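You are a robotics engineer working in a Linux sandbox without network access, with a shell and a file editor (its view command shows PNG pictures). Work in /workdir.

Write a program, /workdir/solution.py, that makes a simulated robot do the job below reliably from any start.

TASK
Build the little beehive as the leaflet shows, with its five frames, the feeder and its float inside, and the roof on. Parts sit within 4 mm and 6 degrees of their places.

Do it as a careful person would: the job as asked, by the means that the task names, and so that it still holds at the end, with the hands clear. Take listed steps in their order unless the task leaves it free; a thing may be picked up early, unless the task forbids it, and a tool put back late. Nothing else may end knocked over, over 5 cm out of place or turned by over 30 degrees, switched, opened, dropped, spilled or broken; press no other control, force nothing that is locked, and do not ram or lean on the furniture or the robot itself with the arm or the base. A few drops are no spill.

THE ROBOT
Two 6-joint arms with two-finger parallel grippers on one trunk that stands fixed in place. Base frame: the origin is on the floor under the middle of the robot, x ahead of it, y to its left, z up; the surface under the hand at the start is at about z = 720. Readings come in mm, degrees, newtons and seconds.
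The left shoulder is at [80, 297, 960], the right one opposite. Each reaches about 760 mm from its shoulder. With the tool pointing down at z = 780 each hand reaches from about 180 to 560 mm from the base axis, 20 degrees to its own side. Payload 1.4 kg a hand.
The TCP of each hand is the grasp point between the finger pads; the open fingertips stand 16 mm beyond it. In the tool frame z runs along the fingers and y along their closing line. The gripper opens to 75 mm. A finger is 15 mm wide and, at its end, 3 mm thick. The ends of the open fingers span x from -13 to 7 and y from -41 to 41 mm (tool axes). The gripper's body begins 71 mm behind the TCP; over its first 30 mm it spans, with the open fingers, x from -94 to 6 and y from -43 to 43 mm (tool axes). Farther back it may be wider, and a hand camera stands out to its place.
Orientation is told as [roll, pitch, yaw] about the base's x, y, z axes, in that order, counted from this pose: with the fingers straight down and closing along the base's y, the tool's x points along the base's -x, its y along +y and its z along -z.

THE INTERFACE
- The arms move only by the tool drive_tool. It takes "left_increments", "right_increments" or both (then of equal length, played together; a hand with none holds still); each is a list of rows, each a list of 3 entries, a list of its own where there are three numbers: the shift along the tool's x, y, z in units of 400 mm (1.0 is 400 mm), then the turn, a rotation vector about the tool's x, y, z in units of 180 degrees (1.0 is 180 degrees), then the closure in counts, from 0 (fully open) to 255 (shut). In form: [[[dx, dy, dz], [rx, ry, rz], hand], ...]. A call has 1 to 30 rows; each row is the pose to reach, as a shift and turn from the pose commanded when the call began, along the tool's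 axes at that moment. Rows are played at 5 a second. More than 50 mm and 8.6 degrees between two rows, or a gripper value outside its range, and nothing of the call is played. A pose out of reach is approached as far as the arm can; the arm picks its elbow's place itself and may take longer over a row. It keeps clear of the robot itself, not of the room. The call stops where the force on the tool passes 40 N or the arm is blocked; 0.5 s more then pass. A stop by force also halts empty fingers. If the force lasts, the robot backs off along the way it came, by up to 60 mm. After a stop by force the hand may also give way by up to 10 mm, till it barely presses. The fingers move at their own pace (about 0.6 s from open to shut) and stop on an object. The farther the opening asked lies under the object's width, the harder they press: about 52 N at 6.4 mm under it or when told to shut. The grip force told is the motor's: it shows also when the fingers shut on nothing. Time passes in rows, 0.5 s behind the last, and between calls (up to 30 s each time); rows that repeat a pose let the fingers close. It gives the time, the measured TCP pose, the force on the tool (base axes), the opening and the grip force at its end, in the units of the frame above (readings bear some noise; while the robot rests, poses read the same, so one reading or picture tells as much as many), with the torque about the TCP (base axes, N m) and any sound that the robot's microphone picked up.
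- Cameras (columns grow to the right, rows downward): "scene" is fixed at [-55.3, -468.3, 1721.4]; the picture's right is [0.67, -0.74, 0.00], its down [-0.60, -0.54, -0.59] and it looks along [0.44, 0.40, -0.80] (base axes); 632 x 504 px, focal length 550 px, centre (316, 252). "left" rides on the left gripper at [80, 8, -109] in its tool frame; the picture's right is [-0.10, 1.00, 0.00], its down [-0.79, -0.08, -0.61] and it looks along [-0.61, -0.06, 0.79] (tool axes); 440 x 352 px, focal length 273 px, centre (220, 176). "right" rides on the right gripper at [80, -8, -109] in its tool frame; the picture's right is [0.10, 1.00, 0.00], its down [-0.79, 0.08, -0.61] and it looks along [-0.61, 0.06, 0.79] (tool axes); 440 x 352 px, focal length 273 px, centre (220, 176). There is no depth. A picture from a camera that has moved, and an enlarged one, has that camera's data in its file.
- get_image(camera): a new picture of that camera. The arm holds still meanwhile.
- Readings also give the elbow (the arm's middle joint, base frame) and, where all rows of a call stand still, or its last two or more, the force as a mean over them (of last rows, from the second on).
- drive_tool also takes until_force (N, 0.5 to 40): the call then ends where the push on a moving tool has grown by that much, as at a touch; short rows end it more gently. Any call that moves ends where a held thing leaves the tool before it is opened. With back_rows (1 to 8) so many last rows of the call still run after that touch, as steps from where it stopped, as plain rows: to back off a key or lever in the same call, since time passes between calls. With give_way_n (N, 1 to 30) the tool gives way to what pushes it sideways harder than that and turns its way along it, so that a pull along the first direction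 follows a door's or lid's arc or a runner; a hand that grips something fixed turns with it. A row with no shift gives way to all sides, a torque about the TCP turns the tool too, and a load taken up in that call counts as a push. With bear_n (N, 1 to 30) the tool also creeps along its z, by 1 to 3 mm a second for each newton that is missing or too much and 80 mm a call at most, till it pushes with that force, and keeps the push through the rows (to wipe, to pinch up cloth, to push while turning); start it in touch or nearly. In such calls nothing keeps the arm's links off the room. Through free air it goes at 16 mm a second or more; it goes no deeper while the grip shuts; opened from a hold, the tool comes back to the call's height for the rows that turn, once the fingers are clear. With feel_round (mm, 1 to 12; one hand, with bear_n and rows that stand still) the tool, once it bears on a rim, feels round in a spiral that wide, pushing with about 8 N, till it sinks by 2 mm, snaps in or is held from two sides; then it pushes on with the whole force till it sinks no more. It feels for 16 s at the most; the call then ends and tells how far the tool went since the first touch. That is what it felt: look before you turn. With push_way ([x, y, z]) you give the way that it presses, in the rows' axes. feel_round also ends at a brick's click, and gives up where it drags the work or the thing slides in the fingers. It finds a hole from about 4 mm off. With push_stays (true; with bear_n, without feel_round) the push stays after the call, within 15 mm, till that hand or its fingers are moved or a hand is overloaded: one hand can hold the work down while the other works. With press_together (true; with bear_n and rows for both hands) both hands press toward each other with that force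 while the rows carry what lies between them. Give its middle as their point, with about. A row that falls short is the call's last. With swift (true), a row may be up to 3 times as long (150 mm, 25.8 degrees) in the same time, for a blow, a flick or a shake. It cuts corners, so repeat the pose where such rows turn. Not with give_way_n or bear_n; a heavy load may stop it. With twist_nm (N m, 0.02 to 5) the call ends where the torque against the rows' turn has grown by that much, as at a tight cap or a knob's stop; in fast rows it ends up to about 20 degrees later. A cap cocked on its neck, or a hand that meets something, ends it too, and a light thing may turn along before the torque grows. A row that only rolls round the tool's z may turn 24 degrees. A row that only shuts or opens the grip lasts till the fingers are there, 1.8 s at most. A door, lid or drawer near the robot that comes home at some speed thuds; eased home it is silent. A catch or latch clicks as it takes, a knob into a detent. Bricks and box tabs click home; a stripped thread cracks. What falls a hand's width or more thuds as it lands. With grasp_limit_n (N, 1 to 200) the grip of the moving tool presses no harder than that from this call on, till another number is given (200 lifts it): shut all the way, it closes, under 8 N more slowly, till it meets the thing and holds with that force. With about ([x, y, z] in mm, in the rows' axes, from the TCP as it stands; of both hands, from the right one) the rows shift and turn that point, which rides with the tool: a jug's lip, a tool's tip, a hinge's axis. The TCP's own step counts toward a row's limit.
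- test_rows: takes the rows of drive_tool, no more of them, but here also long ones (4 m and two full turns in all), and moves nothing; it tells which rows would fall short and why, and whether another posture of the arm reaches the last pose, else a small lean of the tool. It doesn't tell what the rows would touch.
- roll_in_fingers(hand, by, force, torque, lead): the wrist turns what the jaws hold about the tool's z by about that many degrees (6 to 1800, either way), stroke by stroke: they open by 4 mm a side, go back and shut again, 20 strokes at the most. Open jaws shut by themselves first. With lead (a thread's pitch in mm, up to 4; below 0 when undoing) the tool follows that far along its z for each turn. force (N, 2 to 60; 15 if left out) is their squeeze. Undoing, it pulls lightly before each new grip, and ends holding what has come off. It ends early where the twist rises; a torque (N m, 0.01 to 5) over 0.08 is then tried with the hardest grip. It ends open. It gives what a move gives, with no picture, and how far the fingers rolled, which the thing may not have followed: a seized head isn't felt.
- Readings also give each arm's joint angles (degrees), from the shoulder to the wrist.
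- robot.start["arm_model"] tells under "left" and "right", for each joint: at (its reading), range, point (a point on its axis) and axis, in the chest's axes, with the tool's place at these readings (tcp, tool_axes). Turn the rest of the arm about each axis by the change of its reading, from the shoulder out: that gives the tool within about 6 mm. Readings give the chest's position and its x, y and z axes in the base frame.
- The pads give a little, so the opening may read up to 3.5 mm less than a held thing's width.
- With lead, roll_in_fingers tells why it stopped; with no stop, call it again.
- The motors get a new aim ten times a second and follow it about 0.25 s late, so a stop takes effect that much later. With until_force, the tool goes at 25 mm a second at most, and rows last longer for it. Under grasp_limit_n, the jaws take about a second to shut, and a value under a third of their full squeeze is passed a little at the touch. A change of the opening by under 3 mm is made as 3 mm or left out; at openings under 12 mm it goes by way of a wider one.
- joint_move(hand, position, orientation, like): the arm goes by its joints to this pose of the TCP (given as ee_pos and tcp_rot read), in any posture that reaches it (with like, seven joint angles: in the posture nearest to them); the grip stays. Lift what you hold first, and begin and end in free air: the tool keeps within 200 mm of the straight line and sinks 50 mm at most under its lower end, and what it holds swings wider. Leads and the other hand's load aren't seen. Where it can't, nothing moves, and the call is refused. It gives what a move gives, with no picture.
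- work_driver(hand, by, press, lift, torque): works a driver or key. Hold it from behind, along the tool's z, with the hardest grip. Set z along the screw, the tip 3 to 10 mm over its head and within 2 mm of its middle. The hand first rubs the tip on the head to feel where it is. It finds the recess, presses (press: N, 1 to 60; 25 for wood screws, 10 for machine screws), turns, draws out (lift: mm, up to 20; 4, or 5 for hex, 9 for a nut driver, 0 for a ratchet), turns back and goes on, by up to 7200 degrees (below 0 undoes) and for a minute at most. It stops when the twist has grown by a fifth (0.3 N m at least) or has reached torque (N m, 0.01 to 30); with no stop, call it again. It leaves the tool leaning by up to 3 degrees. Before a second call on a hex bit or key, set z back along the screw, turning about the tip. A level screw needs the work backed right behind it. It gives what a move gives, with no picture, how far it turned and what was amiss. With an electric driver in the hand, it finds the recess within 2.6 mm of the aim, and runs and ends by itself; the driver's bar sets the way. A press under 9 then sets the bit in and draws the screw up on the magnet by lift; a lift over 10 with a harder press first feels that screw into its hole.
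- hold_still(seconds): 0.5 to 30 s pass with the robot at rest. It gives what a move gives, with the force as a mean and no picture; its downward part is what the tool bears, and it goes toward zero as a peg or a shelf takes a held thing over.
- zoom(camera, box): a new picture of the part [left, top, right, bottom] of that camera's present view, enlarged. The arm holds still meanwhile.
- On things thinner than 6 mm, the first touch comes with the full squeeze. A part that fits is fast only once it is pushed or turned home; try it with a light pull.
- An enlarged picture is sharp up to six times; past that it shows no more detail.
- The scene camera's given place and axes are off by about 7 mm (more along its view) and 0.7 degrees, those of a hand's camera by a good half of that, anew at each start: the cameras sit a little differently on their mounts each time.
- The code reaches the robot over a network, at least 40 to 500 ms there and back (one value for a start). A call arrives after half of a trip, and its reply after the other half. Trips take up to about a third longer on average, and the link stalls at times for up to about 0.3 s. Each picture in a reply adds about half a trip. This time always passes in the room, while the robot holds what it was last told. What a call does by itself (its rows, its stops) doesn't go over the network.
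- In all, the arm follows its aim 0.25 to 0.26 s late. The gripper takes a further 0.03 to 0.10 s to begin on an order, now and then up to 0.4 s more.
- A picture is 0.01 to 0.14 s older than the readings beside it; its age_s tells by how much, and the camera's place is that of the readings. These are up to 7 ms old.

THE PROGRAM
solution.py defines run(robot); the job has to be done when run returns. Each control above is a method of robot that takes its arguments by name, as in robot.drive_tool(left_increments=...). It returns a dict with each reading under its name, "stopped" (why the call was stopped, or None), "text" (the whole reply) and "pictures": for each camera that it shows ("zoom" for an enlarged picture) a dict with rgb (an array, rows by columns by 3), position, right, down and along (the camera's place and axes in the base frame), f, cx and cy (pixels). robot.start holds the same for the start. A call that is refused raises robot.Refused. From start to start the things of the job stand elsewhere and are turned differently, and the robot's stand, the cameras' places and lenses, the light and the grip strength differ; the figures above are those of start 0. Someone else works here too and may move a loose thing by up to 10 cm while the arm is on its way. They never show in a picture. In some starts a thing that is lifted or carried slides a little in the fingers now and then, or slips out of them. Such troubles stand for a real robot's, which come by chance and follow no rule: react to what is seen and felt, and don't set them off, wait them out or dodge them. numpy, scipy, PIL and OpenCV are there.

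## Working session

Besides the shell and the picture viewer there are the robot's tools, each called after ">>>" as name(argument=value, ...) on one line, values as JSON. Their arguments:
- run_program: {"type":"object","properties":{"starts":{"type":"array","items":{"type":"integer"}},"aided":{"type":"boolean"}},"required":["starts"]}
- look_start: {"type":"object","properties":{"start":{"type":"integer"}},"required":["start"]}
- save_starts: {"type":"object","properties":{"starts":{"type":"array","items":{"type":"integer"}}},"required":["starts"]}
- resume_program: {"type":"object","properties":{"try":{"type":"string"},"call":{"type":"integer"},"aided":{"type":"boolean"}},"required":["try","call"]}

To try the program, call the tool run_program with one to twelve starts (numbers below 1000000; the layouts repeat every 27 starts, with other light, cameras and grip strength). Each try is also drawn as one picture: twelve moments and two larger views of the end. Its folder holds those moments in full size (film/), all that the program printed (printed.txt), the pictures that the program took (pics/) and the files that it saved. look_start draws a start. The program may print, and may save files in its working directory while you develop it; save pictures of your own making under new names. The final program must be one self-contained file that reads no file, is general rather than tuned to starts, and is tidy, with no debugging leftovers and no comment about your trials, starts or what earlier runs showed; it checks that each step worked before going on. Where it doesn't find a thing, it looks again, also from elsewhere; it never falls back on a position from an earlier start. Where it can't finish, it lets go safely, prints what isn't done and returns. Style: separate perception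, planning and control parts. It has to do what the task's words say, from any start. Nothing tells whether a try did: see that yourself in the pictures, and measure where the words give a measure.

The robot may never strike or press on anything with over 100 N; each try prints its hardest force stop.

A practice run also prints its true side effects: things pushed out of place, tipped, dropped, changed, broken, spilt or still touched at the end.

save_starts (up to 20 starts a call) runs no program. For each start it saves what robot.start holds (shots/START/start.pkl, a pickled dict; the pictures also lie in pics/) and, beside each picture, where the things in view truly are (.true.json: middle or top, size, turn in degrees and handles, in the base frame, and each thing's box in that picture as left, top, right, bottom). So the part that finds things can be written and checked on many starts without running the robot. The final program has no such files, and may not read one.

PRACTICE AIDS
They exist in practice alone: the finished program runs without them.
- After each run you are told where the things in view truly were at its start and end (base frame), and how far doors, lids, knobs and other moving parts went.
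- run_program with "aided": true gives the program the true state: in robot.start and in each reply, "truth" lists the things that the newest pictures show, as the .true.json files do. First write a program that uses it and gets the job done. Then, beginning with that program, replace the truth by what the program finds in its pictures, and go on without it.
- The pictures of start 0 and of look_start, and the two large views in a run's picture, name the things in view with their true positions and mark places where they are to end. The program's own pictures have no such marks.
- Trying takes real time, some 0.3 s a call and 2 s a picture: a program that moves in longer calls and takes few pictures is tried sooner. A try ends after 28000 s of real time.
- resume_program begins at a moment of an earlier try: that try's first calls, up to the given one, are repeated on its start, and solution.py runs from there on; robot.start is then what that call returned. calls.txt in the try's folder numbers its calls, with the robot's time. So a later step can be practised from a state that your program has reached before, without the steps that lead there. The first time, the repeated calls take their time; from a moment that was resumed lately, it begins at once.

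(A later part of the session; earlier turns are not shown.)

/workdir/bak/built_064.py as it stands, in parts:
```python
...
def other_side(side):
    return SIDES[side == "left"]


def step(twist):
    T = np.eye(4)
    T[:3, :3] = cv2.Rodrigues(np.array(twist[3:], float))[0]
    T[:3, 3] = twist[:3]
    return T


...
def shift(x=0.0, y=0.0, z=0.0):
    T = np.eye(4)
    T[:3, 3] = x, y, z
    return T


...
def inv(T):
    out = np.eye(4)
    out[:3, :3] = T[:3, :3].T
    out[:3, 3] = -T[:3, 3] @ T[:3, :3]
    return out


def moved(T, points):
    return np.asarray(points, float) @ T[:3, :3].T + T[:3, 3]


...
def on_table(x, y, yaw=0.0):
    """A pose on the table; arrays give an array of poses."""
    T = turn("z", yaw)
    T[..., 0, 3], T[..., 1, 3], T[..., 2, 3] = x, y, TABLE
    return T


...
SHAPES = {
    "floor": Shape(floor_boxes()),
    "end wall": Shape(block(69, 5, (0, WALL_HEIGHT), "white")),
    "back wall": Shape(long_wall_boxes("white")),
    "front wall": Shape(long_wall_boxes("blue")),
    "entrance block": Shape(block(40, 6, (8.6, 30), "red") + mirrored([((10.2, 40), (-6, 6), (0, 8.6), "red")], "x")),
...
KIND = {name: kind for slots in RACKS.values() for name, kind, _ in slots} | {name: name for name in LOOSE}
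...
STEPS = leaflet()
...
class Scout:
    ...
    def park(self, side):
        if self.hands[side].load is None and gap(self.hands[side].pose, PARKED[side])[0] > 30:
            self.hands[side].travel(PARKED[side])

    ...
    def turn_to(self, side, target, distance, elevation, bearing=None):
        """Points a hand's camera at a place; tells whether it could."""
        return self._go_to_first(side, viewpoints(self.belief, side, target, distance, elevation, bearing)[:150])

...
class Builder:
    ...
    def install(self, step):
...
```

```bash
cd /workdir; sed -n 2600,2960p solution.py
```

```text
                hand.learn(0.5)
            self.eyes.look(hand.side)
            off = np.array(gap(hand.pose, thing.pose @ tool))
            if (off < (1.7, 1.5)).all():
                return
        if (off > (4.5, 4)).any():
            raise Missed(f"the {hand.side} hand can't get at the {thing.name}")

    def grasp(self, hand, thing, tool, grips):
        self.reach(hand, thing, tool, grips)
        hand.grip(0)
        if not -3.6 < hand.opening - grips.width < 2.5:
            hand.grip(grips.opening)
            raise Missed(f"the fingers didn't shut on the {thing.name}")

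    def hold(self, hand, thing, plan):
        """Grips a thing, which from then on is this hand's load."""
        self.grasp(hand, thing, plan.open, plan.grips)
        self.belief.attach(thing, hand.model)
        hand.load, hand.hold = thing, hand.opening
        pads, skew = plan.held @ shift(0, 0, 10), gap(plan.open, plan.held)[1]
        self.belief.loosen(thing, spread(np.array([0.7, 1.5, 0.7]) + skew / 8, np.array([1, 0.7, 1]) + skew / 4), pads)
        self.belief.observe(thing, hand.model, inv(plan.held), spread((np.inf, 0.3, np.inf), (0.4, np.inf, 0.3)), pads)

    def take(self, hand, thing, plan):
        """Grips a thing and lifts it clear."""
        self.hold(hand, thing, plan)
        low, high = plan.grips.back(hand.pose, 10), plan.grips.back(hand.pose, HOVER)
        hand.move((low, hand.CREEP), (plan.sidestep @ low, hand.SLOW), (plan.sidestep @ high, hand.SLOW), jolt=0.1)
        self.eyes.look(hand.side, [thing])

    def hand_over(self, giver, taker, slot):
        """Passes the load to the other hand."""
        thing, meeting = giver.load, plan_hand_over(slot, giver.side, inv(giver.load.local), giver.opening)
        if meeting is None:
            raise NoWay(f"no way to pass the {thing.name} on")
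        pose, grips, grip = meeting
        self.clear_for(giver.side, ())
        giver.travel(pose @ inv(thing.local))
        self.eyes.explain(self.pictures(giver, thing), [thing])
        try:
            self.hold(taker, thing, Transfer(taker.side, grips, grip))
        except Missed:
            taker.move((grips.back(taker.pose, HOVER), taker.SLOW))
            self.eyes.loosen(thing, 0.5)
            raise
        giver.load = None
        giver.grip(giver.hold + 16, (grips.back(giver.pose, HOVER), giver.SLOW))
        self.eyes.explain([self.eyes.take(side) for side in SIDES], [thing])

    def let_go(self, hand, parent, leeway, aside=np.eye(4)):
        """Opens the fingers by this much and draws them off, stepping aside if one of them has no room to open."""
        thing, hand.load = hand.load, None
        self.belief.attach(thing, parent)
        start = aside @ hand.pose
        hand.grip(hand.hold + leeway, *zip((start, *way_off(start)), (hand.CREEP, hand.CREEP, hand.SLOW)))
        hand.learn(0.8)

    # ---- setting down

    def align(self, hand, berth, height, tolerance, height_tolerance=2.2):
        """Brings the load straight above its entry, always coming from above so that the joints' friction acts alike."""
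        thing = hand.load
        foot = thing.shape.corners[::2] if thing.shape.bounds[1, 2] > 100 else thing.shape.corners
        for share in (0.6, 0.45, 0.35, 0.35, 0.35):
            if not hand.lower(lifted(berth.entry(), height) @ inv(thing.local)):
                raise Jammed(f"the {thing.name} has caught on something")
            hand.learn(share)
            self.look(hand, berth)
            goal = lifted(berth.entry(), height)
            off = moved(thing.pose, foot) - moved(goal, foot)
            if np.abs(off[:, :2] @ goal[:2, :2]).max() < tolerance and np.abs(off[:, 2]).max() < height_tolerance:
                return

    def pass_rim(self, hand, berth, rim, tolerance):
        """Gets the load past a narrow opening: straight if it will go, else by feeling round."""
        thing = hand.load
        for feel in (False, True, True):
            self.align(hand, berth, rim + 3, tolerance)
            hand.move((lifted(berth.entry(), max(rim - 7, -0.5)) @ inv(thing.local), hand.CREEP), jolt=0.1)
            self.look(hand, berth, 0.1)
            if feel and berth.heights(thing).max() >= rim - 2.8:
                hand.bear(5, feel=3)
                self.look(hand, berth, 0.1)
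            if berth.heights(thing).max() < rim - 2.8:
                return
        raise Jammed(f"the {thing.name} won't go in")

    def seat(self, hand, berth):
        """Sets the load down on its seat, pressing only if it doesn't get there by itself."""
        thing = hand.load
        if berth.heights(thing).min() > 12:
            self.align(hand, berth, 4, 1.0)
        hand.move((lifted(berth.entry(), -1.5) @ inv(thing.local), hand.CREEP), jolt=0.1)
        for force in (5, 9, 14, 0):
            self.look(hand, berth, 0.1)
            if berth.heights(thing).mean() < 2:
                return
            if force:
                hand.bear(force, feel=3 if force > 5 else None)
        raise Jammed(f"the {thing.name} won't go home")

    def hover(self, hand, berth):
        """Holds the load still above its entry and makes sure of where both are."""
        thing = hand.load
        for _ in range(3):
            tools = np.array([berth.above(berth.stroke), berth.entry()]) @ inv(thing.local)
            if hand.model.slack(tools).min() < 0:
                raise NoWay(f"the {hand.side} hand can't reach the {thing.name}'s place as it holds it")
            self.travel(hand, tools[0])
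            hand.move((tools[0] @ thing.local @ shift(0, 0, -4) @ inv(thing.local), hand.CREEP))
            hand.learn(0.6)
            fit = self.look(hand, berth, 0.25, thorough=True)
            if berth.base is not None and berth.base.name not in RACKS and fit.denies(self.belief.family(berth.base)):
                self.seek(hand, berth.base, fit.pictures[0])
            if gap(thing.pose, berth.above(berth.stroke))[0] < 20:
                return
        raise Trouble(f"the {thing.name}'s place keeps moving")

    def set_down(self, hand, berth):
        """Brings the load to where it can be let go."""
        thing = hand.load
        for last_try in (False, False, True):
            self.hover(hand, berth)
            try:
                for rim, tolerance in berth.rims:
                    self.pass_rim(hand, berth, rim, tolerance)
                if berth.rests:
                    self.seat(hand, berth)
                elif not berth.rims:
                    self.align(hand, berth, 0, 1.0, 1.6)
                return
            except (Jammed, Blocked) as trouble:
                hand.rise(berth.stroke - berth.heights(thing).mean())
                if isinstance(trouble, Blocked):
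                    self.clear_for(hand.side, ())
                if last_try:
                    raise
                print(trouble)

    def stand(self, thing, pose, doubt):
        """The thing stands on the bench at about this pose."""
        self.belief.put(thing, None, on_table(*pose[:2, 3], yaw_of(pose)), doubt * self.eyes.NUDGE + self.eyes.LEVEL)

    def set_on_bench(self, hand, spot, leeway):
        thing = hand.load
        self.travel(hand, lifted(spot, HOVER) @ inv(thing.local))
        self.eyes.look(hand.side, [thing])
        hand.move((lifted(spot, 6) @ inv(thing.local), hand.SLOW))
        hand.learn(0.7)
        hand.move((lifted(spot, 6) @ inv(thing.local), hand.SLOW), (lifted(spot, -2) @ inv(thing.local), hand.CREEP), jolt=0.1)
        self.let_go(hand, None, leeway)
        self.stand(thing, thing.pose, 0.4)
        self.sight(hand, thing)

    def lay_down(self, hand):
        """Lowers the load onto whatever is under it, and lets it go."""
        hand.move((lifted(hand.pose, TABLE - 3 - hand.load.corners[:, 2].min()), hand.SLOW), until_force=8)
        self.let_go(hand, None, 14)

    # ---- finding a part that has left the fingers

    def refind(self, hand, thing, guesses, dark=False):
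        """Finds a part at one of these guesses, looking from elsewhere if need be.

        If the first guess lies in the dark, pictures can't refine it, and it will do that the part shows at none of the others.
        """
        near = guesses[0][1] if guesses[0][0] is None else guesses[0][0].pose @ guesses[0][1]
        middle = moved(near, thing.shape.middle)
        for elevation, aside in ((None, 0), (80, 0), (55, 60), (55, -60)):
            if elevation is not None:
                self.belief.put(thing, *guesses[0])
                self.clear_for(hand.side, ())
                hand.grip(75)
                self.scout.turn_to(hand.side, middle, 300, elevation, bearing_from(hand.side, middle) + aside)
            shows, nowhere_else = self.eyes.choose(self.pictures(hand, thing, thorough=True), thing, guesses)
            if dark and (gap(thing.pose, near)[0] < 12 if shows else nowhere_else and elevation is not None):
                return self.belief.put(thing, *guesses[0])
            if shows:
                return
        self.belief.put(thing, *guesses[0])
        self.belief.lose(thing, fallen=thing.name in SMALL)


# ======================================================================================
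# Control 4: the job
# ======================================================================================


class Builder:
    def __init__(self, robot):
        self.belief = Belief(robot.start)
        self.eyes = Eyes(robot, self.belief)
        self.hands = {side: Hand(robot, self.belief, side) for side in SIDES}
        self.scout = Scout(self.belief, self.eyes, self.hands)
        self.handler = Handler(self.belief, self.eyes, self.scout)
        self.things, self.floor = self.belief.things, self.belief.things["floor"]
        self.placed = {}  # for each part in the hive: its place, the way round that it was set in
        self.homes = {}  # for each part taken from the bench: where it stood
        self.failed = []  # the transfers that came to nothing in this step
        self.shunned = {step.name: [] for step in STEPS}

    # ---- setting a part in

    def target(self, step, pose):
        """Where a pose of the plan (hive axes) truly lies, given how the guides of this step sit in the hive."""
        if not step.guides:
            return self.floor.pose @ pose
        plans = np.array([self.placed[name] for name in step.guides])
        actual = [inv(self.floor.pose) @ self.things[name].pose @ inv(plan) for name, plan in zip(step.guides, plans)]
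        if len(actual) == 1:
            guided = actual[0] @ pose
        else:
            lugs = np.array([[pose[0, 3], plan[1, 3], pose[2, 3]] for plan in plans])
            back, front = (moved(T, lug) - lug for T, lug in zip(actual, lugs))
            skew = np.arctan2(front[0] - back[0], lugs[0, 1] - lugs[1, 1]) / DEG
            guided = shift(*(back + front) * (0.5, 0, 0.5)) @ pose @ turn("z", skew)
        return self.floor.pose @ shift(*np.clip((pose - guided)[:2, 3], -step.leeway, step.leeway)) @ guided

    def offset(self, step):
        """How far (mm, degrees) a part is from its place."""
        thing = self.things[step.name]
        if step.name not in self.placed or thing.lost or self.floor not in thing.line:
            return np.inf, np.inf
        place, middle = self.floor.pose @ self.placed[step.name], shift(*thing.shape.middle)
        if step.name == "cork":
            return gap(place @ middle, thing.pose @ middle)[0], np.arccos(min(thing.pose[2, 2], 1)) / DEG
        distance, angle = gap(place @ middle, thing.pose @ middle)
        return distance, angle - 4 * (KIND[step.name] == "runner")  # a runner that leans is righted before the frames go in

    def unsettle(self, share):
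        """The parts in the hive may have shifted by this share of their play, and the long walls with all that hangs between them."""
        parts = [self.things[name] for name in self.placed if self.floor in self.things[name].line]
        for part in parts:
            self.belief.loosen(part, share * spread(*PLAY[KIND[part.name]]))
        sliding = [part for part in parts if KIND[part.name] in ("back wall", "front wall", "frame", "feeder")]
        self.belief.loosen_alike(sliding, share * self.floor.pose[:3, 0])

    def plan(self, step):
        thing = self.things[step.name]
        spins = step.spins
        if self.floor in thing.line:
            spins = np.array([min(spins, key=lambda spin: gap(self.floor.pose @ step.entry @ spin, thing.pose)[1])])
        plan = plan_transfer(self.belief, thing, step.grips, self.floor.pose @ step.entry @ spins, np.zeros(len(spins)), step.stroke, self.failed)
        return plan, plan and spins[plan.target]

    def take(self, thing, plan, stage=None):
        """Has the other hand make way, and takes a thing as planned."""
        keep_off = room_for(plan.side, plan.way[::max(1, len(plan.way) // 8)] + plan.way[-1:], thing, plan.held)
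        self.handler.clear_for(plan.side, keep_off, stage)
        if thing.parent is None and not thing.fallen:
            self.homes[thing] = thing.pose
        self.failed.append(plan)
        try:
            self.handler.take(self.hands[plan.side], thing, plan)
        except Missed:
            self.look_again(self.hands[plan.side], thing)
            raise
        thing.fallen = False
        if stage is not None and self.handler.watcher is None:
            self.handler.clear_for(plan.side, keep_off, stage)

    def right_block(self, hand):
        """Pushes the top of the leaning block toward the wall with the shut fingertips, so that it drops home."""
        tips = inv(self.floor.pose) @ hand.pose @ shift(0, 0, 16)

        def at(y, z):
            return self.floor.pose @ shift(-tips[0, 3], y - tips[1, 3], z - tips[2, 3]) @ tips @ shift(0, 0, -16)

        hand.grip(0)
        hand.move((at(-115, 62), hand.SLOW))
        hand.learn(0.7)
        hand.move((at(-115, 60), hand.SLOW), (at(-113, 42), hand.SLOW), (at(-99, 42), hand.CREEP), (at(-108, 44), hand.CREEP),
                  (at(-112, 85), hand.SLOW), jolt=0.1)

    def lean(self, step, cameras, in_doubt):
        """How far (degrees) pictures show a runner leaning away from its wall; mostly not at all, or as far as its slot lets it."""
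        runner = self.things[step.name]
        upright = inv(runner.parent.pose) @ self.target(step, self.placed[step.name])
        upright[0, 3] = runner.local[0, 3]
        leaning = upright @ turn("x", 5.5 * np.sign(step.place[1, 3] * self.placed[step.name][1, 1]))
        guesses = [(runner.parent, pose, spread(*PLAY["runner"])) for pose in (upright, leaning)[::-1 if in_doubt else 1]]
        self.eyes.choose([self.eyes.take(camera, surrounds(runner, 35)) for camera in cameras], runner, guesses)
        return gap(upright, runner.local)[1]

    def right_runner(self, step, laden):
        """Pushes a leaning runner upright with the shut fingertips; under frames it may lean a little."""
        runner, cameras = self.things[step.name], (*SIDES, "scene")
        for attempt in range(3):
            if self.lean(step, cameras, in_doubt=attempt == 0) < (4.4 if laden else 2.8):
                return
            options = [(cost - ease(slack), side, grip) for side, *free in grasps_at_hand(self.belief, runner, BESIDE_RUNNER)
                       for grip, slack, cost in zip(*free)]
            if not options:
                return
            _, side, grip = min(options)
            hand, tool, cameras = self.hands[side], BESIDE_RUNNER.held[grip], (side, "scene")
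            self.handler.clear_for(side, ())
            self.handler.reach(hand, runner, tool, BESIDE_RUNNER)
            pushed = self.target(step, self.placed[step.name]) @ shift(0, -np.sign(tool[1, 3]) * RUNNER_GAP, 0) @ tool
            hand.move((pushed, (1.5, 1.5)), (pushed, hand.CREEP), (lifted(runner.pose @ tool, 3), hand.CREEP), (lifted(pushed, HOVER), hand.SLOW))

    def creep(self, step):
        """How far a step's guides have crept from their places (hive axes)."""
        crept = [(inv(self.floor.pose) @ self.things[name].pose - self.placed[name])[:3, 3] for name in step.guides]
        return step.loose * np.sum(crept, axis=0) / max(len(crept), 1)

    def centre_guides(self, hand, step, berth):
        """Draws a step's guides back to their places by the held part that sits in them."""
        way = -self.creep(step) / np.linalg.norm(self.creep(step))
        for _ in range(4):
            raised = lifted(berth.entry(), 2.5) @ inv(hand.load.local)
            hand.move((shift(*self.floor.pose[:3, :3] @ (way - self.creep(step))) @ raised, hand.CREEP), jolt=0.1)
            hand.learn(0.7)
            self.unsettle(0.7)
            self.handler.look(hand, berth, 0.1)
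            if way @ self.creep(step) > -0.7:
                break
        self.handler.align(hand, berth, 1, 1.2)
        self.handler.seat(hand, berth)

    def check_place(self, hand, step, released):
        """Looks whether a part has come to rest in its seat, or where it was let go (hive axes)."""
        thing, play = self.things[step.name], spread(*PLAY[KIND[step.name]])
        parent = self.things[step.guides[0]] if len(step.guides) == 1 and step.name != "roof" else self.floor
        seat = self.target(step, self.placed[step.name])
        seat = seat @ step_within(twist_of(inv(seat) @ self.floor.pose @ released), play)
        self.eyes.loosen(self.floor, 0.1)
        self.unsettle(0.4)
        self.handler.refind(hand, thing, [(parent, inv(parent.pose) @ seat, play), (self.floor, released, spread(2, 3))], step.name == "float")

    def install(self, step):
        thing = self.things[step.name]
        plan, spin = self.plan(step)
        if plan is None:
            self.shunned[step.name].append(self.floor.pose)
            raise NoWay(f"no way to bring the {step.name} to its place")
        self.unsettle(0.4)
        hand = self.hands[plan.side]
        berth = Berth(self.floor, lambda: self.target(step, step.entry) @ spin, step.stroke, step.rims, step.entry is step.place)
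        moments = [lifted(berth.entry(), rim) for rim, _ in step.rims[:1]] + [berth.entry()]
        self.take(thing, plan, Stage(self.belief, plan.side, thing, plan.held, moments, step.grips.width))
        self.handler.set_down(hand, berth)
        if np.abs(self.creep(step)).max() > 1.4:
            self.centre_guides(hand, step, berth)
        if KIND[step.name] == "runner":
            self.handler.let_go(hand, self.floor, 11, shift(*-4.5 * np.sign(step.place[1, 3]) * self.floor.pose[:3, 1]))
        else:
            self.handler.let_go(hand, self.floor, 5 if step.name in ("entrance block", "float") else 10)
        self.placed[step.name], released = step.place @ spin, thing.local
        if step.name != "entrance block":
            return self.check_place(hand, step, released)
        for _ in range(3):
            self.right_block(hand)
            self.check_place(hand, step, released)
            if not 4 < self.offset(step)[1] < 35:
                return

    # ---- making room

    def is_easy(self, step, slack=6):
```

```bash
cd /workdir; sed -n 2960,3235p solution.py; sed -n 1,24p solution.py
```

```text
    def is_easy(self, step, slack=6):
        plan = self.plan(step)[0]
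        return plan is not None and self.belief.arms[plan.side].slack(np.array(plan.way[-2:])).min() > slack

    def would_be_easy(self, step, spot, site):
        """Whether a step would be easy with its part lying near this spot and the hive at this site."""
        thing, results = self.things[step.name], []
        before = thing.local, self.floor.local
        for error in (-4, 4):
            thing.local, self.floor.local = spot @ shift(0, error), site
            results.append(all(results) and self.is_easy(step))
        thing.local, self.floor.local = before
        return all(results)

    def set_aside(self, step, path):
        """Takes a part out of the hive's path, if possible to a spot from which its step will be easy."""
        thing = self.things[step.name]
        spots, costs, handy = spots_aside(self.belief, step, path)
        suits = functools.cache(lambda k: handy[k] and self.would_be_easy(step, spots[k], path[-1]))
        for grips in rough_grips(self.belief, thing):
            transfer = functools.partial(plan_transfer, self.belief, thing, grips, spots, costs, HOVER, self.failed)
            plan = transfer(suits) or transfer()
            if plan is not None:
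                break
        else:
            self.shunned[step.name].append(self.floor.pose)
            raise NoWay(f"no way to set the {step.name} aside")
        self.take(thing, plan)
        self.handler.set_on_bench(self.hands[plan.side], spots[plan.target], grips.opening - grips.width)
        self.failed.pop()

    def slide(self, step, path):
        """Slides the hive along a path to a step's site, with a new grip wherever the arm's reach ends."""
        while len(path) > 1:
            plan = plan_slide(self.belief, path)
            if plan is None:
                self.shunned[step.name].append(path[-1])
                raise NoWay("no way to slide the hive")
            side, handle, grips, grasp, reach = plan
            hand = self.hands[side]
            self.handler.clear_for(side, ())
            self.handler.grasp(hand, handle, inv(handle.pose) @ self.floor.pose @ grasp, grips)
            grasp = inv(self.floor.pose) @ hand.pose
            through = hand.drag([T @ grasp for a, b in itertools.pairwise(path[:reach]) for T in between(a, b, 10, 5.5)])
            self.handler.stand(self.floor, hand.pose @ inv(grasp), 0.6)
            self.unsettle(1.0)
            hand.grip(grips.opening)
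            hand.rise(HOVER)
            self.handler.sight(hand, self.floor)
            if not through:
                raise Jammed("the hive has caught on something")
            path = path[reach - 1:]

    def prepare(self, steps):
        """Moves the hive and small parts as needed for the first of these steps and those after it."""
        if steps[0].name in LIDS and self.things[steps[0].name].fallen:  # it may lean on the hive, which has to stay
            if self.is_easy(steps[0], 0):
                return
            self.set_aside(steps[0], self.floor.pose[None])
        if steps[0].name in (STEPS[0].name, "crown board") or not self.is_easy(steps[0]):
            path, aside = Sites(self.belief, self.shunned).choose(steps)
            for step in steps:
                if self.things[step.name] in aside:
                    self.set_aside(step, path)
            self.slide(steps[0], path)
            for slack in (6, 0):  # one hand may have to pass the part on to the other
                if steps[0].name in ROUGH_GRIPS and not self.is_easy(steps[0], slack):
                    self.set_aside(steps[0], self.floor.pose[None])

    # ---- when something goes wrong

    def look_again(self, hand, thing):
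        """Doubts the place of a part that the fingers have missed."""
        hand.rise(HOVER)
        hand.learn(1.0)
        if self.floor in thing.line:
            self.check_place(hand, STEP[thing.name], inv(self.floor.pose) @ thing.pose)
        else:
            self.belief.lose(thing, fallen=thing.name in SMALL)

    def stand_up(self, thing):
        """Turns a part that has toppled back upright, a quarter turn at a time at the most."""
        for _ in range(7):
            if not isinstance(thing.shape, Toppled):
                return
            found = plan_turn(self.belief, thing, self.failed)
            if found is None:
                break
            plan, shape, T, spot = found
            self.take(thing, plan)
            self.belief.reframe(thing, shape, T)
            self.homes[thing], thing.fallen = spot, True
            self.handler.set_on_bench(self.hands[plan.side], spot, 22)
            self.failed.pop()
            self.scout.confirm(thing, plan.side)
            if thing.lost:
                self.scout.locate([thing])
        raise NoWay(f"no way to stand the {thing.name} up")

    def put_back(self, hand):
        """Returns the load to where it lay on the bench, or to its rack, by way of the other hand if need be."""
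        thing = hand.load
        if thing.name in LOOSE:
            return self.handler.set_on_bench(hand, self.homes[thing], 14)
        slot = Slot(self.belief, thing)
        for _ in range(4):
            grasp = inv(thing.local)
            seat = slot.seat_for(hand.side, grasp, hand.opening)
            if seat is not None:
                break
            giver, hand = hand, self.hands[other_side(hand.side)]
            self.handler.hand_over(giver, hand, slot)
        else:
            raise NoWay(f"no way to put the {thing.name} back")
        berth = Berth(slot.rack, lambda: slot.rack.pose @ seat, slot.stroke, [(slot.depth, 1)])
        moments = [berth.above(slot.depth), berth.entry()]
        way = between(hand.pose, lifted(moments[0] @ grasp, 100), 60, 30) + [pose @ grasp for pose in moments]
        self.handler.clear_for(hand.side, room_for(hand.side, way, thing, grasp), Stage(self.belief, hand.side, thing, grasp, moments, hand.opening))
        self.handler.set_down(hand, berth)
        self.handler.let_go(hand, slot.rack, 10)
        self.belief.loosen(thing, self.belief.IN_RACK)

    def trace(self, thing):
        """Searches for a large part that has fallen, and notes if it has come to rest in its place or in its slot."""
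        step = STEP[thing.name]
        seats = [(self.floor, place) for place in step.place @ step.spins]
        if thing.name in SLOTS:
            slot = Slot(self.belief, thing)
            seats += [(slot.rack, seat) for seat in slot.seats]
        self.scout.trace(thing, [parent.pose @ seat for parent, seat in seats])
        for parent, seat in seats:
            if (np.array(gap(parent.pose @ seat, thing.pose)) < (4, 4)).all():
                if parent is self.floor:
                    self.placed[thing.name] = seat
                return self.belief.attach(thing, parent)

    def rescue(self, thing):
        """Brings a part that has fallen back to its rack."""
        plan = plan_rescue(Slot(self.belief, thing), self.failed)
        if plan is None:
            raise Lost(f"no way to take up the {thing.name} as it lies")
        hand = self.hands[plan.side]
        self.handler.clear_for(plan.side, ())
        self.failed.append(plan)
        try:
            self.handler.hold(hand, thing, plan)
        except Missed:
            hand.move((plan.grips.back(hand.pose, HOVER), hand.SLOW))
            self.belief.lose(thing)
            raise
        hand.move((lifted(hand.pose, 10), hand.CREEP), jolt=0.1)
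        hand.rise(HOVER)
        self.eyes.explain(self.handler.pictures(hand, thing), [thing])
        for other in self.belief.in_racks():
            if other.local[2, 2] < np.cos(2 * DEG):  # it rights itself, now that it is free
                self.belief.put(other, other.parent, SLOTS[other.name][1], spread(0.7, (2, 0.1, 0.1)))
        self.put_back(hand)

    def find_dropped(self, hand):
        """Looks for the load that has slipped out: in its place or caught above it, back in its rack, or on the bench below."""
        thing, hand.load = hand.load, None
        step = STEP[thing.name]
        self.belief.attach(thing, None)
        hand.rise(20)
        spin = min(step.spins, key=lambda spin: gap(self.floor.pose @ step.place @ spin, thing.pose)[1])
        away = np.linalg.norm((thing.pose - self.floor.pose @ step.place)[:2, 3])
        guesses = []
        if away < 130:
            self.placed[step.name] = step.place @ spin
            stops = [step.place] + [lifted(step.entry, rim) for rim, _ in step.rims or [(3, 0)]]
            guesses += [(self.floor, stop @ spin, spread(3, 3)) for stop in stops]
        if thing.name in SMALL:
            if not guesses or isinstance(thing.shape, Toppled):
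                return self.belief.lose(thing, fallen=True)
            self.belief.put(thing, *guesses[0])
            return self.handler.refind(hand, thing, guesses, dark=thing.name == "float" and away < 8)
        if thing.name in SLOTS:
            rack = self.things[SLOTS[thing.name][0]]
            seat = min(Slot(self.belief, thing).seats, key=lambda seat: gap(rack.pose @ seat, thing.pose)[1])
            guesses += [(rack, seat @ shift(0, 0, abs(tilt)) @ turn("y", tilt), spread(3, 3)) for tilt in (0, 6, -6)]
        else:
            guesses += [(None, on_table(*thing.pose[:2, 3], yaw_of(thing.pose)), self.eyes.NUDGE + spread((0, 0, 2), (2, 2, 0)))]
        before = self.belief.snapshot()
        self.belief.put(thing, *guesses[0])
        if not self.eyes.choose(self.handler.pictures(hand, thing, thorough=True), thing, guesses, 0.68)[0]:
            self.belief.restore(before)
            self.belief.lose(thing)
        thing.fallen = thing.name in LIDS and thing.parent is None

    def recover(self):
        """Leaves both hands empty and clear, and every part found and upright."""
        for hand in self.hands.values():
            if hand.load is None and hand.pose[2, 3] < TABLE + POST_TOP + 20:
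                if hand.closure == 255 and hand.opening > 2:
                    hand.grip(hand.opening + 10)
                hand.rise(HOVER)
                hand.learn(1.0)
            if hand.load is not None and not hand.has_dropped:
                with contextlib.suppress(Dropped):
                    self.put_back(hand)
            if hand.load is not None:
                self.find_dropped(hand)
        for lid in map(self.things.get, LIDS):
            if lid.lost and lid.fallen:
                with contextlib.suppress(Lost):
                    self.trace(lid)
        missing = [self.things[name] for name in LOOSE if self.things[name].lost]
        if missing:
            self.scout.locate(missing)
        for thing in map(self.things.get, SLOTS):
            if thing.lost:
                self.trace(thing)
            if thing.parent is None:
                self.rescue(thing)
        for name in SMALL:
            self.stand_up(self.things[name])

    # ---- the steps in their order

    def do(self, step):
        """Sets a part in, again and again if need be, till it is seen to sit in its place."""
        self.failed, troubled = [], False
        for attempt in range(9):
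            try:
                if troubled or self.things[step.name].lost:
                    self.recover()
                troubled, (distance, angle) = False, self.offset(step)
                if distance < (step.within if attempt < 3 else 3.8) and angle < 4.8:
                    return
                if attempt == 8 or (distance < 6 and self.plan(step)[0] is None):
                    break
                if self.floor not in self.things[step.name].line:
                    self.prepare([later for later in STEPS[STEPS.index(step):] if self.floor not in self.things[later.name].line])
                if KIND[step.name] == "frame":
                    for name in step.guides:
                        self.right_runner(STEP[name], laden="frame 1" in self.placed)
                self.install(step)
                self.failed.clear()
            except Lost:
                raise
            except Trouble as trouble:
                print(trouble)
                if isinstance(trouble, (Moved, Dropped, Blocked)):
                    del self.failed[-1:]
                self.scout.elbow_room += 20 * isinstance(trouble, Blocked)
                troubled = True
        distance, angle = self.offset(step)
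        if distance > 6 or angle > 9:
            raise Trouble(f"the {step.name} isn't in its place")
        print(f"the {step.name} stays {distance:.1f} mm and {angle:.1f} degrees from its place")

    def build(self):
        self.scout.survey()
        for step in ORDER:
            self.do(step)

    def leave(self):
        """Leaves both hands empty and clear of the work, as far as that can be done."""
        for side, hand in self.hands.items():
            try:
                if hand.load is not None:
                    self.handler.lay_down(hand)
                hand.rise(HOVER)
                self.scout.park(side)
            except Trouble as trouble:
                print(trouble)


def run(robot):
    builder = Builder(robot)
    try:
        builder.build()
        print("the hive is built; mm from their places:", ", ".join(f"{step.name}: {builder.offset(step)[0]:.1f}" for step in STEPS))
    except (Trouble, robot.Refused, np.linalg.LinAlgError) as trouble:
        print(f"giving up, {trouble}; not done:", ", ".join(step.name for step in STEPS if builder.offset(step)[0] > 4))
    builder.leave()
"""Builds the little beehive with two arms.

Parts of this file, in order: geometry, the kit's shapes, perception (belief, tracking, search),
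planning, control, and the job itself. Units are mm, degrees (radians in twists) and seconds.
"""
import contextlib
import functools
import itertools

import cv2
import numpy as np
from scipy import linalg, sparse
from scipy.sparse import csgraph

# ======================================================================================
# Geometry: poses are 4x4 matrices, twists are (shift, rotation vector)
# ======================================================================================

TABLE = 720.0
SIDES = ("left", "right")
DEG = np.pi / 180
UP = np.array([0.0, 0.0, 1.0])
```

```bash
cd /workdir; cat dev/sol_main.py; cat dev/lab.py | head -120; ls dev
```

```text
import sys; sys.path.insert(0,'/workdir/dev')
from lab import *
def run(robot): main(robot)
"harness for experiments: logs calls, saves overlays, checkpoints, records belief operations for offline replay"
from dbg import *
import builtins,time,os,traceback,io
def log(*a):
    with open('log.txt' if LIVE[0] else '/dev/stdout','a') as o: print(ROBOT[0].n,*[' '.join('%.1f'%v for v in x) if isinstance(x,np.ndarray) else x for x in a],file=o)
builtins.log=log;builtins.tw=tw
from mc_build import *
import mc_build,mb_handle,sys
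sys.modules['mb_build']=mc_build
mc_build.print=mb_handle.print=lambda *a:(log('PRINT',*a),LIVE[0] and builtins.print(ROBOT[0].n,*a))
READS=('head pan','joints allow','_mean force','stops so far','joints al','_ee_pos','_tcp_rot','_force:','_ft_torque','_grip_width','_joint','_elbow','time:','chest','truth')
class Logged:
    def __init__(s,robot): s.r=robot;s.n=0;s.start=robot.start;s.Refused=robot.Refused;s.truth=[];s.pics=0
    def __getattr__(s,k):
        f=getattr(s.r,k)
        def g(**a):
            s.n+=1;s.last=r=f(**a)
            if k=='drive_tool':
                s.truth=[];side='left' if 'left_increments' in a else 'right';extra=[l for l in r['text'].split('\n') if not any(w in l[:26] for w in READS) and l!=r['stopped']]
                with open('looks.txt','a') as o: print(s.n,'drive',side,len(a[side+'_increments']),r[side+'_ee_pos'],r[side+'_force'],r[side+'_grip_width'],r['stopped'] or '',extra,file=o)
                if r['stopped'] or extra: log('!!',(r['stopped'] or '')[:110],extra)
            else: s.truth+=r.get('truth') or []
            return r
        return g
ROBOT=[None];DEPTH=[0];LIVE=[True]
class Names(pickle.Pickler):
    def persistent_id(s,o):
        if isinstance(o,Node): return ('node',o.name)
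        if isinstance(o,ArmModel): return ('arm',o.name)
        if isinstance(o,Shape): return ('shape',next(k for k in SHAPES if SHAPES[k] is o))
        if isinstance(o,Picture): return ('pic',o.camera.name,cv2.imencode('.png',np.ascontiguousarray(o.rgb),[cv2.IMWRITE_PNG_COMPRESSION,1])[1].tobytes(),o.focal,tuple(o.centre),tuple(o.table_colour))
TRUE={'floor':'hive floor','end wall':'hive end wall','back wall':'hive back wall','front wall':'hive front wall','runner':'notched runner','frame':'comb frame','feeder':'syrup feeder','float':'feeder float','cork':'feed hole cork','roof':'hive roof'}
def true_error(belief,thing,truth):
    "estimated minus true place of the thing's middle in the hive, in the thing's axes"
    F=[u for u in truth if u['name']=='hive floor'];c=[np.array(u['centre']) for u in truth if u['name']==TRUE.get(KIND[thing.name],thing.name)]
    if not F or not c: return None
    fl=belief.things['floor'];T=on_table(*F[0]['centre'][:2],F[0]['yaw'])@shift(0,19.1,0);L=inv(fl.pose)@thing.pose
    e=min((moved(L,thing.shape.middle)-moved(inv(T),p) for p in c),key=np.linalg.norm)
    return e@L[:3,:3] if np.linalg.norm(e)<25 else None
LASTF=[]
def true_place(B,s,truth):
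    "true offset of a part from its place, in the hive's axes"
    F=[u for u in truth if u['name']=='hive floor'];c=[u for u in truth if u['name']==TRUE.get(KIND[s.name],s.name)]
    F=F or LASTF;LASTF[:]=F[:1]
    if not F or not c: return None
    T=on_table(*F[0]['centre'][:2],F[0]['yaw'])@shift(0,19.1,0);m=moved(s.place,(0,0,14) if s.name=='crown board' else SHAPES[KIND[s.name]].middle)
    u=min(c,key=lambda u:np.linalg.norm(moved(inv(T),u['centre'])-m))
    return np.r_[moved(inv(T),u['centre'])-m,(u['yaw']-F[0]['yaw']+45)%90-45,u['tilt']]
def pictures_seen(eyes,sight):
    n=ROBOT[0].n;os.makedirs('ov',exist_ok=True)
    f=sight
    for k,P in enumerate(f.pictures):
        m=n-len(f.pictures)+1+k
        cv2.imwrite(f'ov/{m:04d}.jpg',overlay(f,P,1.5 if P.size[0]<500 else 1.0444)[...,::-1],[cv2.IMWRITE_JPEG_QUALITY,90])
        with open('looks.txt','a') as o: print(m,P.camera.name,round(P.focal),' '.join(f'{t.name}:{q/c:.2f}/{c:.0f}' for t,q,c in zip(f.things,f.found[k],f.count[k]) if c>5),file=o)
def recorded(cls,name):
    f=getattr(cls,name)
    def g(self,*a,**k):
        top=LIVE[0] and ROBOT[0] and not DEPTH[0]
        if top:
            with open('ops.bin','ab') as o: Names(o).dump((ROBOT[0].n,cls.__name__,name,a,k,ROBOT[0].truth if name in('explain','choose') else None))
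        DEPTH[0]+=1
        try: r=f(self,*a,**k)
        finally: DEPTH[0]-=1
        if top and name=='explain' and OVERLAYS[0]: pictures_seen(self,r)
        if top and name=='choose' and OVERLAYS[0]: s=self.belief.snapshot();pictures_seen(self,Fit(self.belief,a[0]));self.belief.restore(s)
        return r
    setattr(cls,name,g)
OVERLAYS=[True]
for n in 'put lose loosen loosen_alike attach observe arm_moved reframe'.split(): recorded(Belief,n)
for n in 'explain find loosen settle_front choose measure_platform'.split(): recorded(Eyes,n)
def blame(b,sp,tool,full=False):
    pts=sp.points(tool);name=lambda f:next((t.name for t in b.things.values() if t.shape is f[0] and np.allclose(t.pose,f[1])),{id(POSTS):'posts',id(BACKDROP):'backdrop',id(TABLE_TOP[0]):'table'}.get(id(f[0]),'arm'))
    r,f=min(((clearance(pts,[f],30),f) for f in sp.fixed+sp.other_arm),key=lambda x:x[0]);k=f[0].distance(moved(inv(f[1]),pts)).argmin()
    return name(f)+('/hand' if k<len(sp.bare_hand) else '/load' if k<len(sp.hand) else '/link')+(' %.1f at %s'%(r,moved(inv(tool),pts[k]).round()) if full else '')
def start_no(): return int(os.getcwd().split('start')[-1].split('_')[0])
def wire(B,r):
    for o in (B.eyes,*B.hands.values()): o.robot=r
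def save(B,name):
    r=ROBOT[0];wire(B,None);pickle.dump((r.n,B),open(f'cp{r.n}.pkl','wb'));wire(B,r);log('==',name,'t=%.0f'%(time.time()-T0[0]))
def folder(run):
    "run: 23 or '23.4' (run.start)"
    a=str(run).split('.');return sorted(glob.glob('/workdir/runs/%03d_start%s'%(int(a[0]),a[1] if a[1:] else '*')))[0]
def checkpoint(run,call):
    n,B=pickle.load(open(folder(run)+'/cp%d.pkl'%call,'rb'))
    for t in B.belief.things.values():
        t.fallen=getattr(t,'fallen',False);same=[s for n,s in SHAPES.items() if t.name in SMALL and n.startswith(t.name) and np.allclose(s.bounds,t.shape.bounds,atol=.7) and np.allclose(s.points.mean(0),t.shape.points.mean(0),atol=1.5)]
        t.shape=PLATFORM if t.name=='platform' else same[0] if same else SHAPES[KIND.get(t.name,t.name)]
    for t in B.belief.nodes: t.fallen=getattr(t,'fallen',False)
    for h in B.hands.values(): h.force=np.zeros(3)
    return B
def load(robot,path):
    B=checkpoint(*path);r=ROBOT[0]=Logged(robot);r.n=path[1];wire(B,r);T0[0]=time.time()
    return B
T0=[time.time()]
def begin(robot,resume=None):
    if resume: return load(robot,resume)
    B=Builder(Logged(robot));ROBOT[0]=B.eyes.robot;save(B,'start');B.scout.survey()
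    L=true_layout(start_no())
    log('survey',' '.join('%s %.0f/%.0f;'%(n,gap(L[n],B.belief.things[n].pose)[0],(yaw_of(inv(L[n])@B.belief.things[n].pose)+(90 if n!='floor' else 180))%(180 if n!='floor' else 360)-(90 if n!='floor' else 180)) for n in L))
    return B
def main(robot,resume=None,until=None,first=None):
    B=begin(robot,resume)
    if first: first(B)
    for k,s in enumerate(ORDER):
        again=s in ORDER[:k]
        if resume and s.name in B.placed and not again: continue
        if not again: save(B,s.name)
        if s.name==until: break
        try: B.do(s)
        except Exception as e:
            log(traceback.format_exc());print(ROBOT[0].n,'FAILED',s.name,repr(e));save(B,'failed')
            for c in ('scene','left','right'): B.eyes.explain([B.eyes.take(c)])
            return
        if not again: log('TRUE',s.name,true_place(B,s,ROBOT[0].truth))
    B.leave()
    print('done')
    return B
P.json
__pycache__
ba.py
build.py
chk.py
chk2.py
chk3.py
cmd.py
colstat.py
cst.py
dbg.py
drop.py
endm.py
est.py
fake.py
fin.py
fine.py
fing.py
fs.py
fs2.py
fs3.py
gauge.py
geo.py
k2.py
k3.py
kfit.py
kin0.py
lab.py
lids.py
meas.py
ov.py
par.sh
pgeo.py
plat.py
probe.py
probe2.py
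probe3.py
probe4.py
raw.py
rec.py
replay.py
resc.py
room.py
scan.py
sheet.py
shove.py
show.py
sol_main.py
sub.py
sum.py
t1.py
t10.py
t11.py
t12.py
t13.py
t14.py
t15.py
t16.py
t17.py
t18.py
t19.py
t2.py
t20.py
t21.py
t22.py
t23.py
t24.py
t25.py
t26.py
t27.py
t28.py
t29.py
t3.py
t30.py
t31.py
t32.py
t33.py
t34.py
t35.py
t36.py
t37.py
t38.py
t39.py
t4.py
t40.py
t41.py
t42.py
t43.py
t44.py
t45.py
t46.py
t47.py
t48.py
t5.py
t6.py
t7.py
t8.py
t9.py
tl.py
top.py
topple.py
track.py
```

```bash
cd /workdir; cat > dev/audit.py <<'EOF'
"runs the built program unchanged, and prints the true offsets of all parts as last seen (aided runs); adds looks from above before the crown board"
import importlib.util,numpy as np,os
spec=importlib.util.spec_from_file_location('built',os.environ.get('BUILT','/workdir/bak/audited.py'));S=importlib.util.module_from_spec(spec);spec.loader.exec_module(S)
TRUE={'end wall':'hive end wall','back wall':'hive back wall','front wall':'hive front wall','runner':'notched runner','frame':'comb frame','feeder':'syrup feeder','float':'feeder float','cork':'feed hole cork','roof':'hive roof'}
class Logged:
    def __init__(s,robot): s.r=robot;s.n=0;s.start={k:v for k,v in robot.start.items() if k!='truth'};s.Refused=robot.Refused;s.last={};s.floor=None
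    def __getattr__(s,k):
        f=getattr(s.r,k)
        def g(**a):
            s.n+=1;r=f(**a);truth=r.pop('truth',None) or []
            if k=='drive_tool': return r
            F=[u for u in truth if u['name']=='hive floor']
            if F: s.floor=F[0]
            if s.floor is None: return r
            T=S.on_table(*s.floor['centre'][:2],s.floor['yaw'])@S.shift(0,19.1,0)
            for st in S.STEPS:
                m=S.moved(st.place,(0,0,14) if st.name=='crown board' else S.SHAPES[S.KIND[st.name]].middle)
                for u in truth:
                    if u['name']==TRUE.get(S.KIND[st.name],st.name):
                        d=S.moved(S.inv(T),u['centre'])-m
                        if np.linalg.norm(d)<14: s.last[st.name]=(s.n,d,(u['yaw']-s.floor['yaw']+45)%90-45,u['tilt'])
            return r
        return g
def audit(robot):
    r=Logged(robot);install=S.Builder.install;mark=[]
    def looked(B,step):
        if step.name=='crown board' and not mark:
            mark.append(r.n)
            for side in ('right','left'):
                B.scout.park(S.other_side(side))
                spot=B.things['feeder'].middle
                if B.scout.turn_to(side,spot,330,88):
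                    r.get_image(camera=side)
                    if r.last.get('float',(0,))[0]>mark[0] and all(r.last.get(f'runner {k}',(0,))[0]>mark[0] for k in (1,2)): break
        return install(B,step)
    S.Builder.install=looked
    S.run(r)
    with open('audit.txt','w') as o:
        for st in S.STEPS:
            v=r.last.get(st.name)
            print(st.name,'|',*( ['never'] if v is None else [v[0]-(mark or [0])[0],'%.1f'%np.linalg.norm(v[1]),*('%.1f'%x for x in (*v[1],v[2],v[3]))]),file=o)
EOF
cp bak/built_064.py bak/audited.py
cat > solution.py <<'EOF'
import sys; sys.path.insert(0,'/workdir/dev')
from audit import audit
def run(robot): audit(robot)
EOF
cd dev; python3 -c "import audit; print(audit.S.STEPS[0].name)"
```

```text
end wall 1
```

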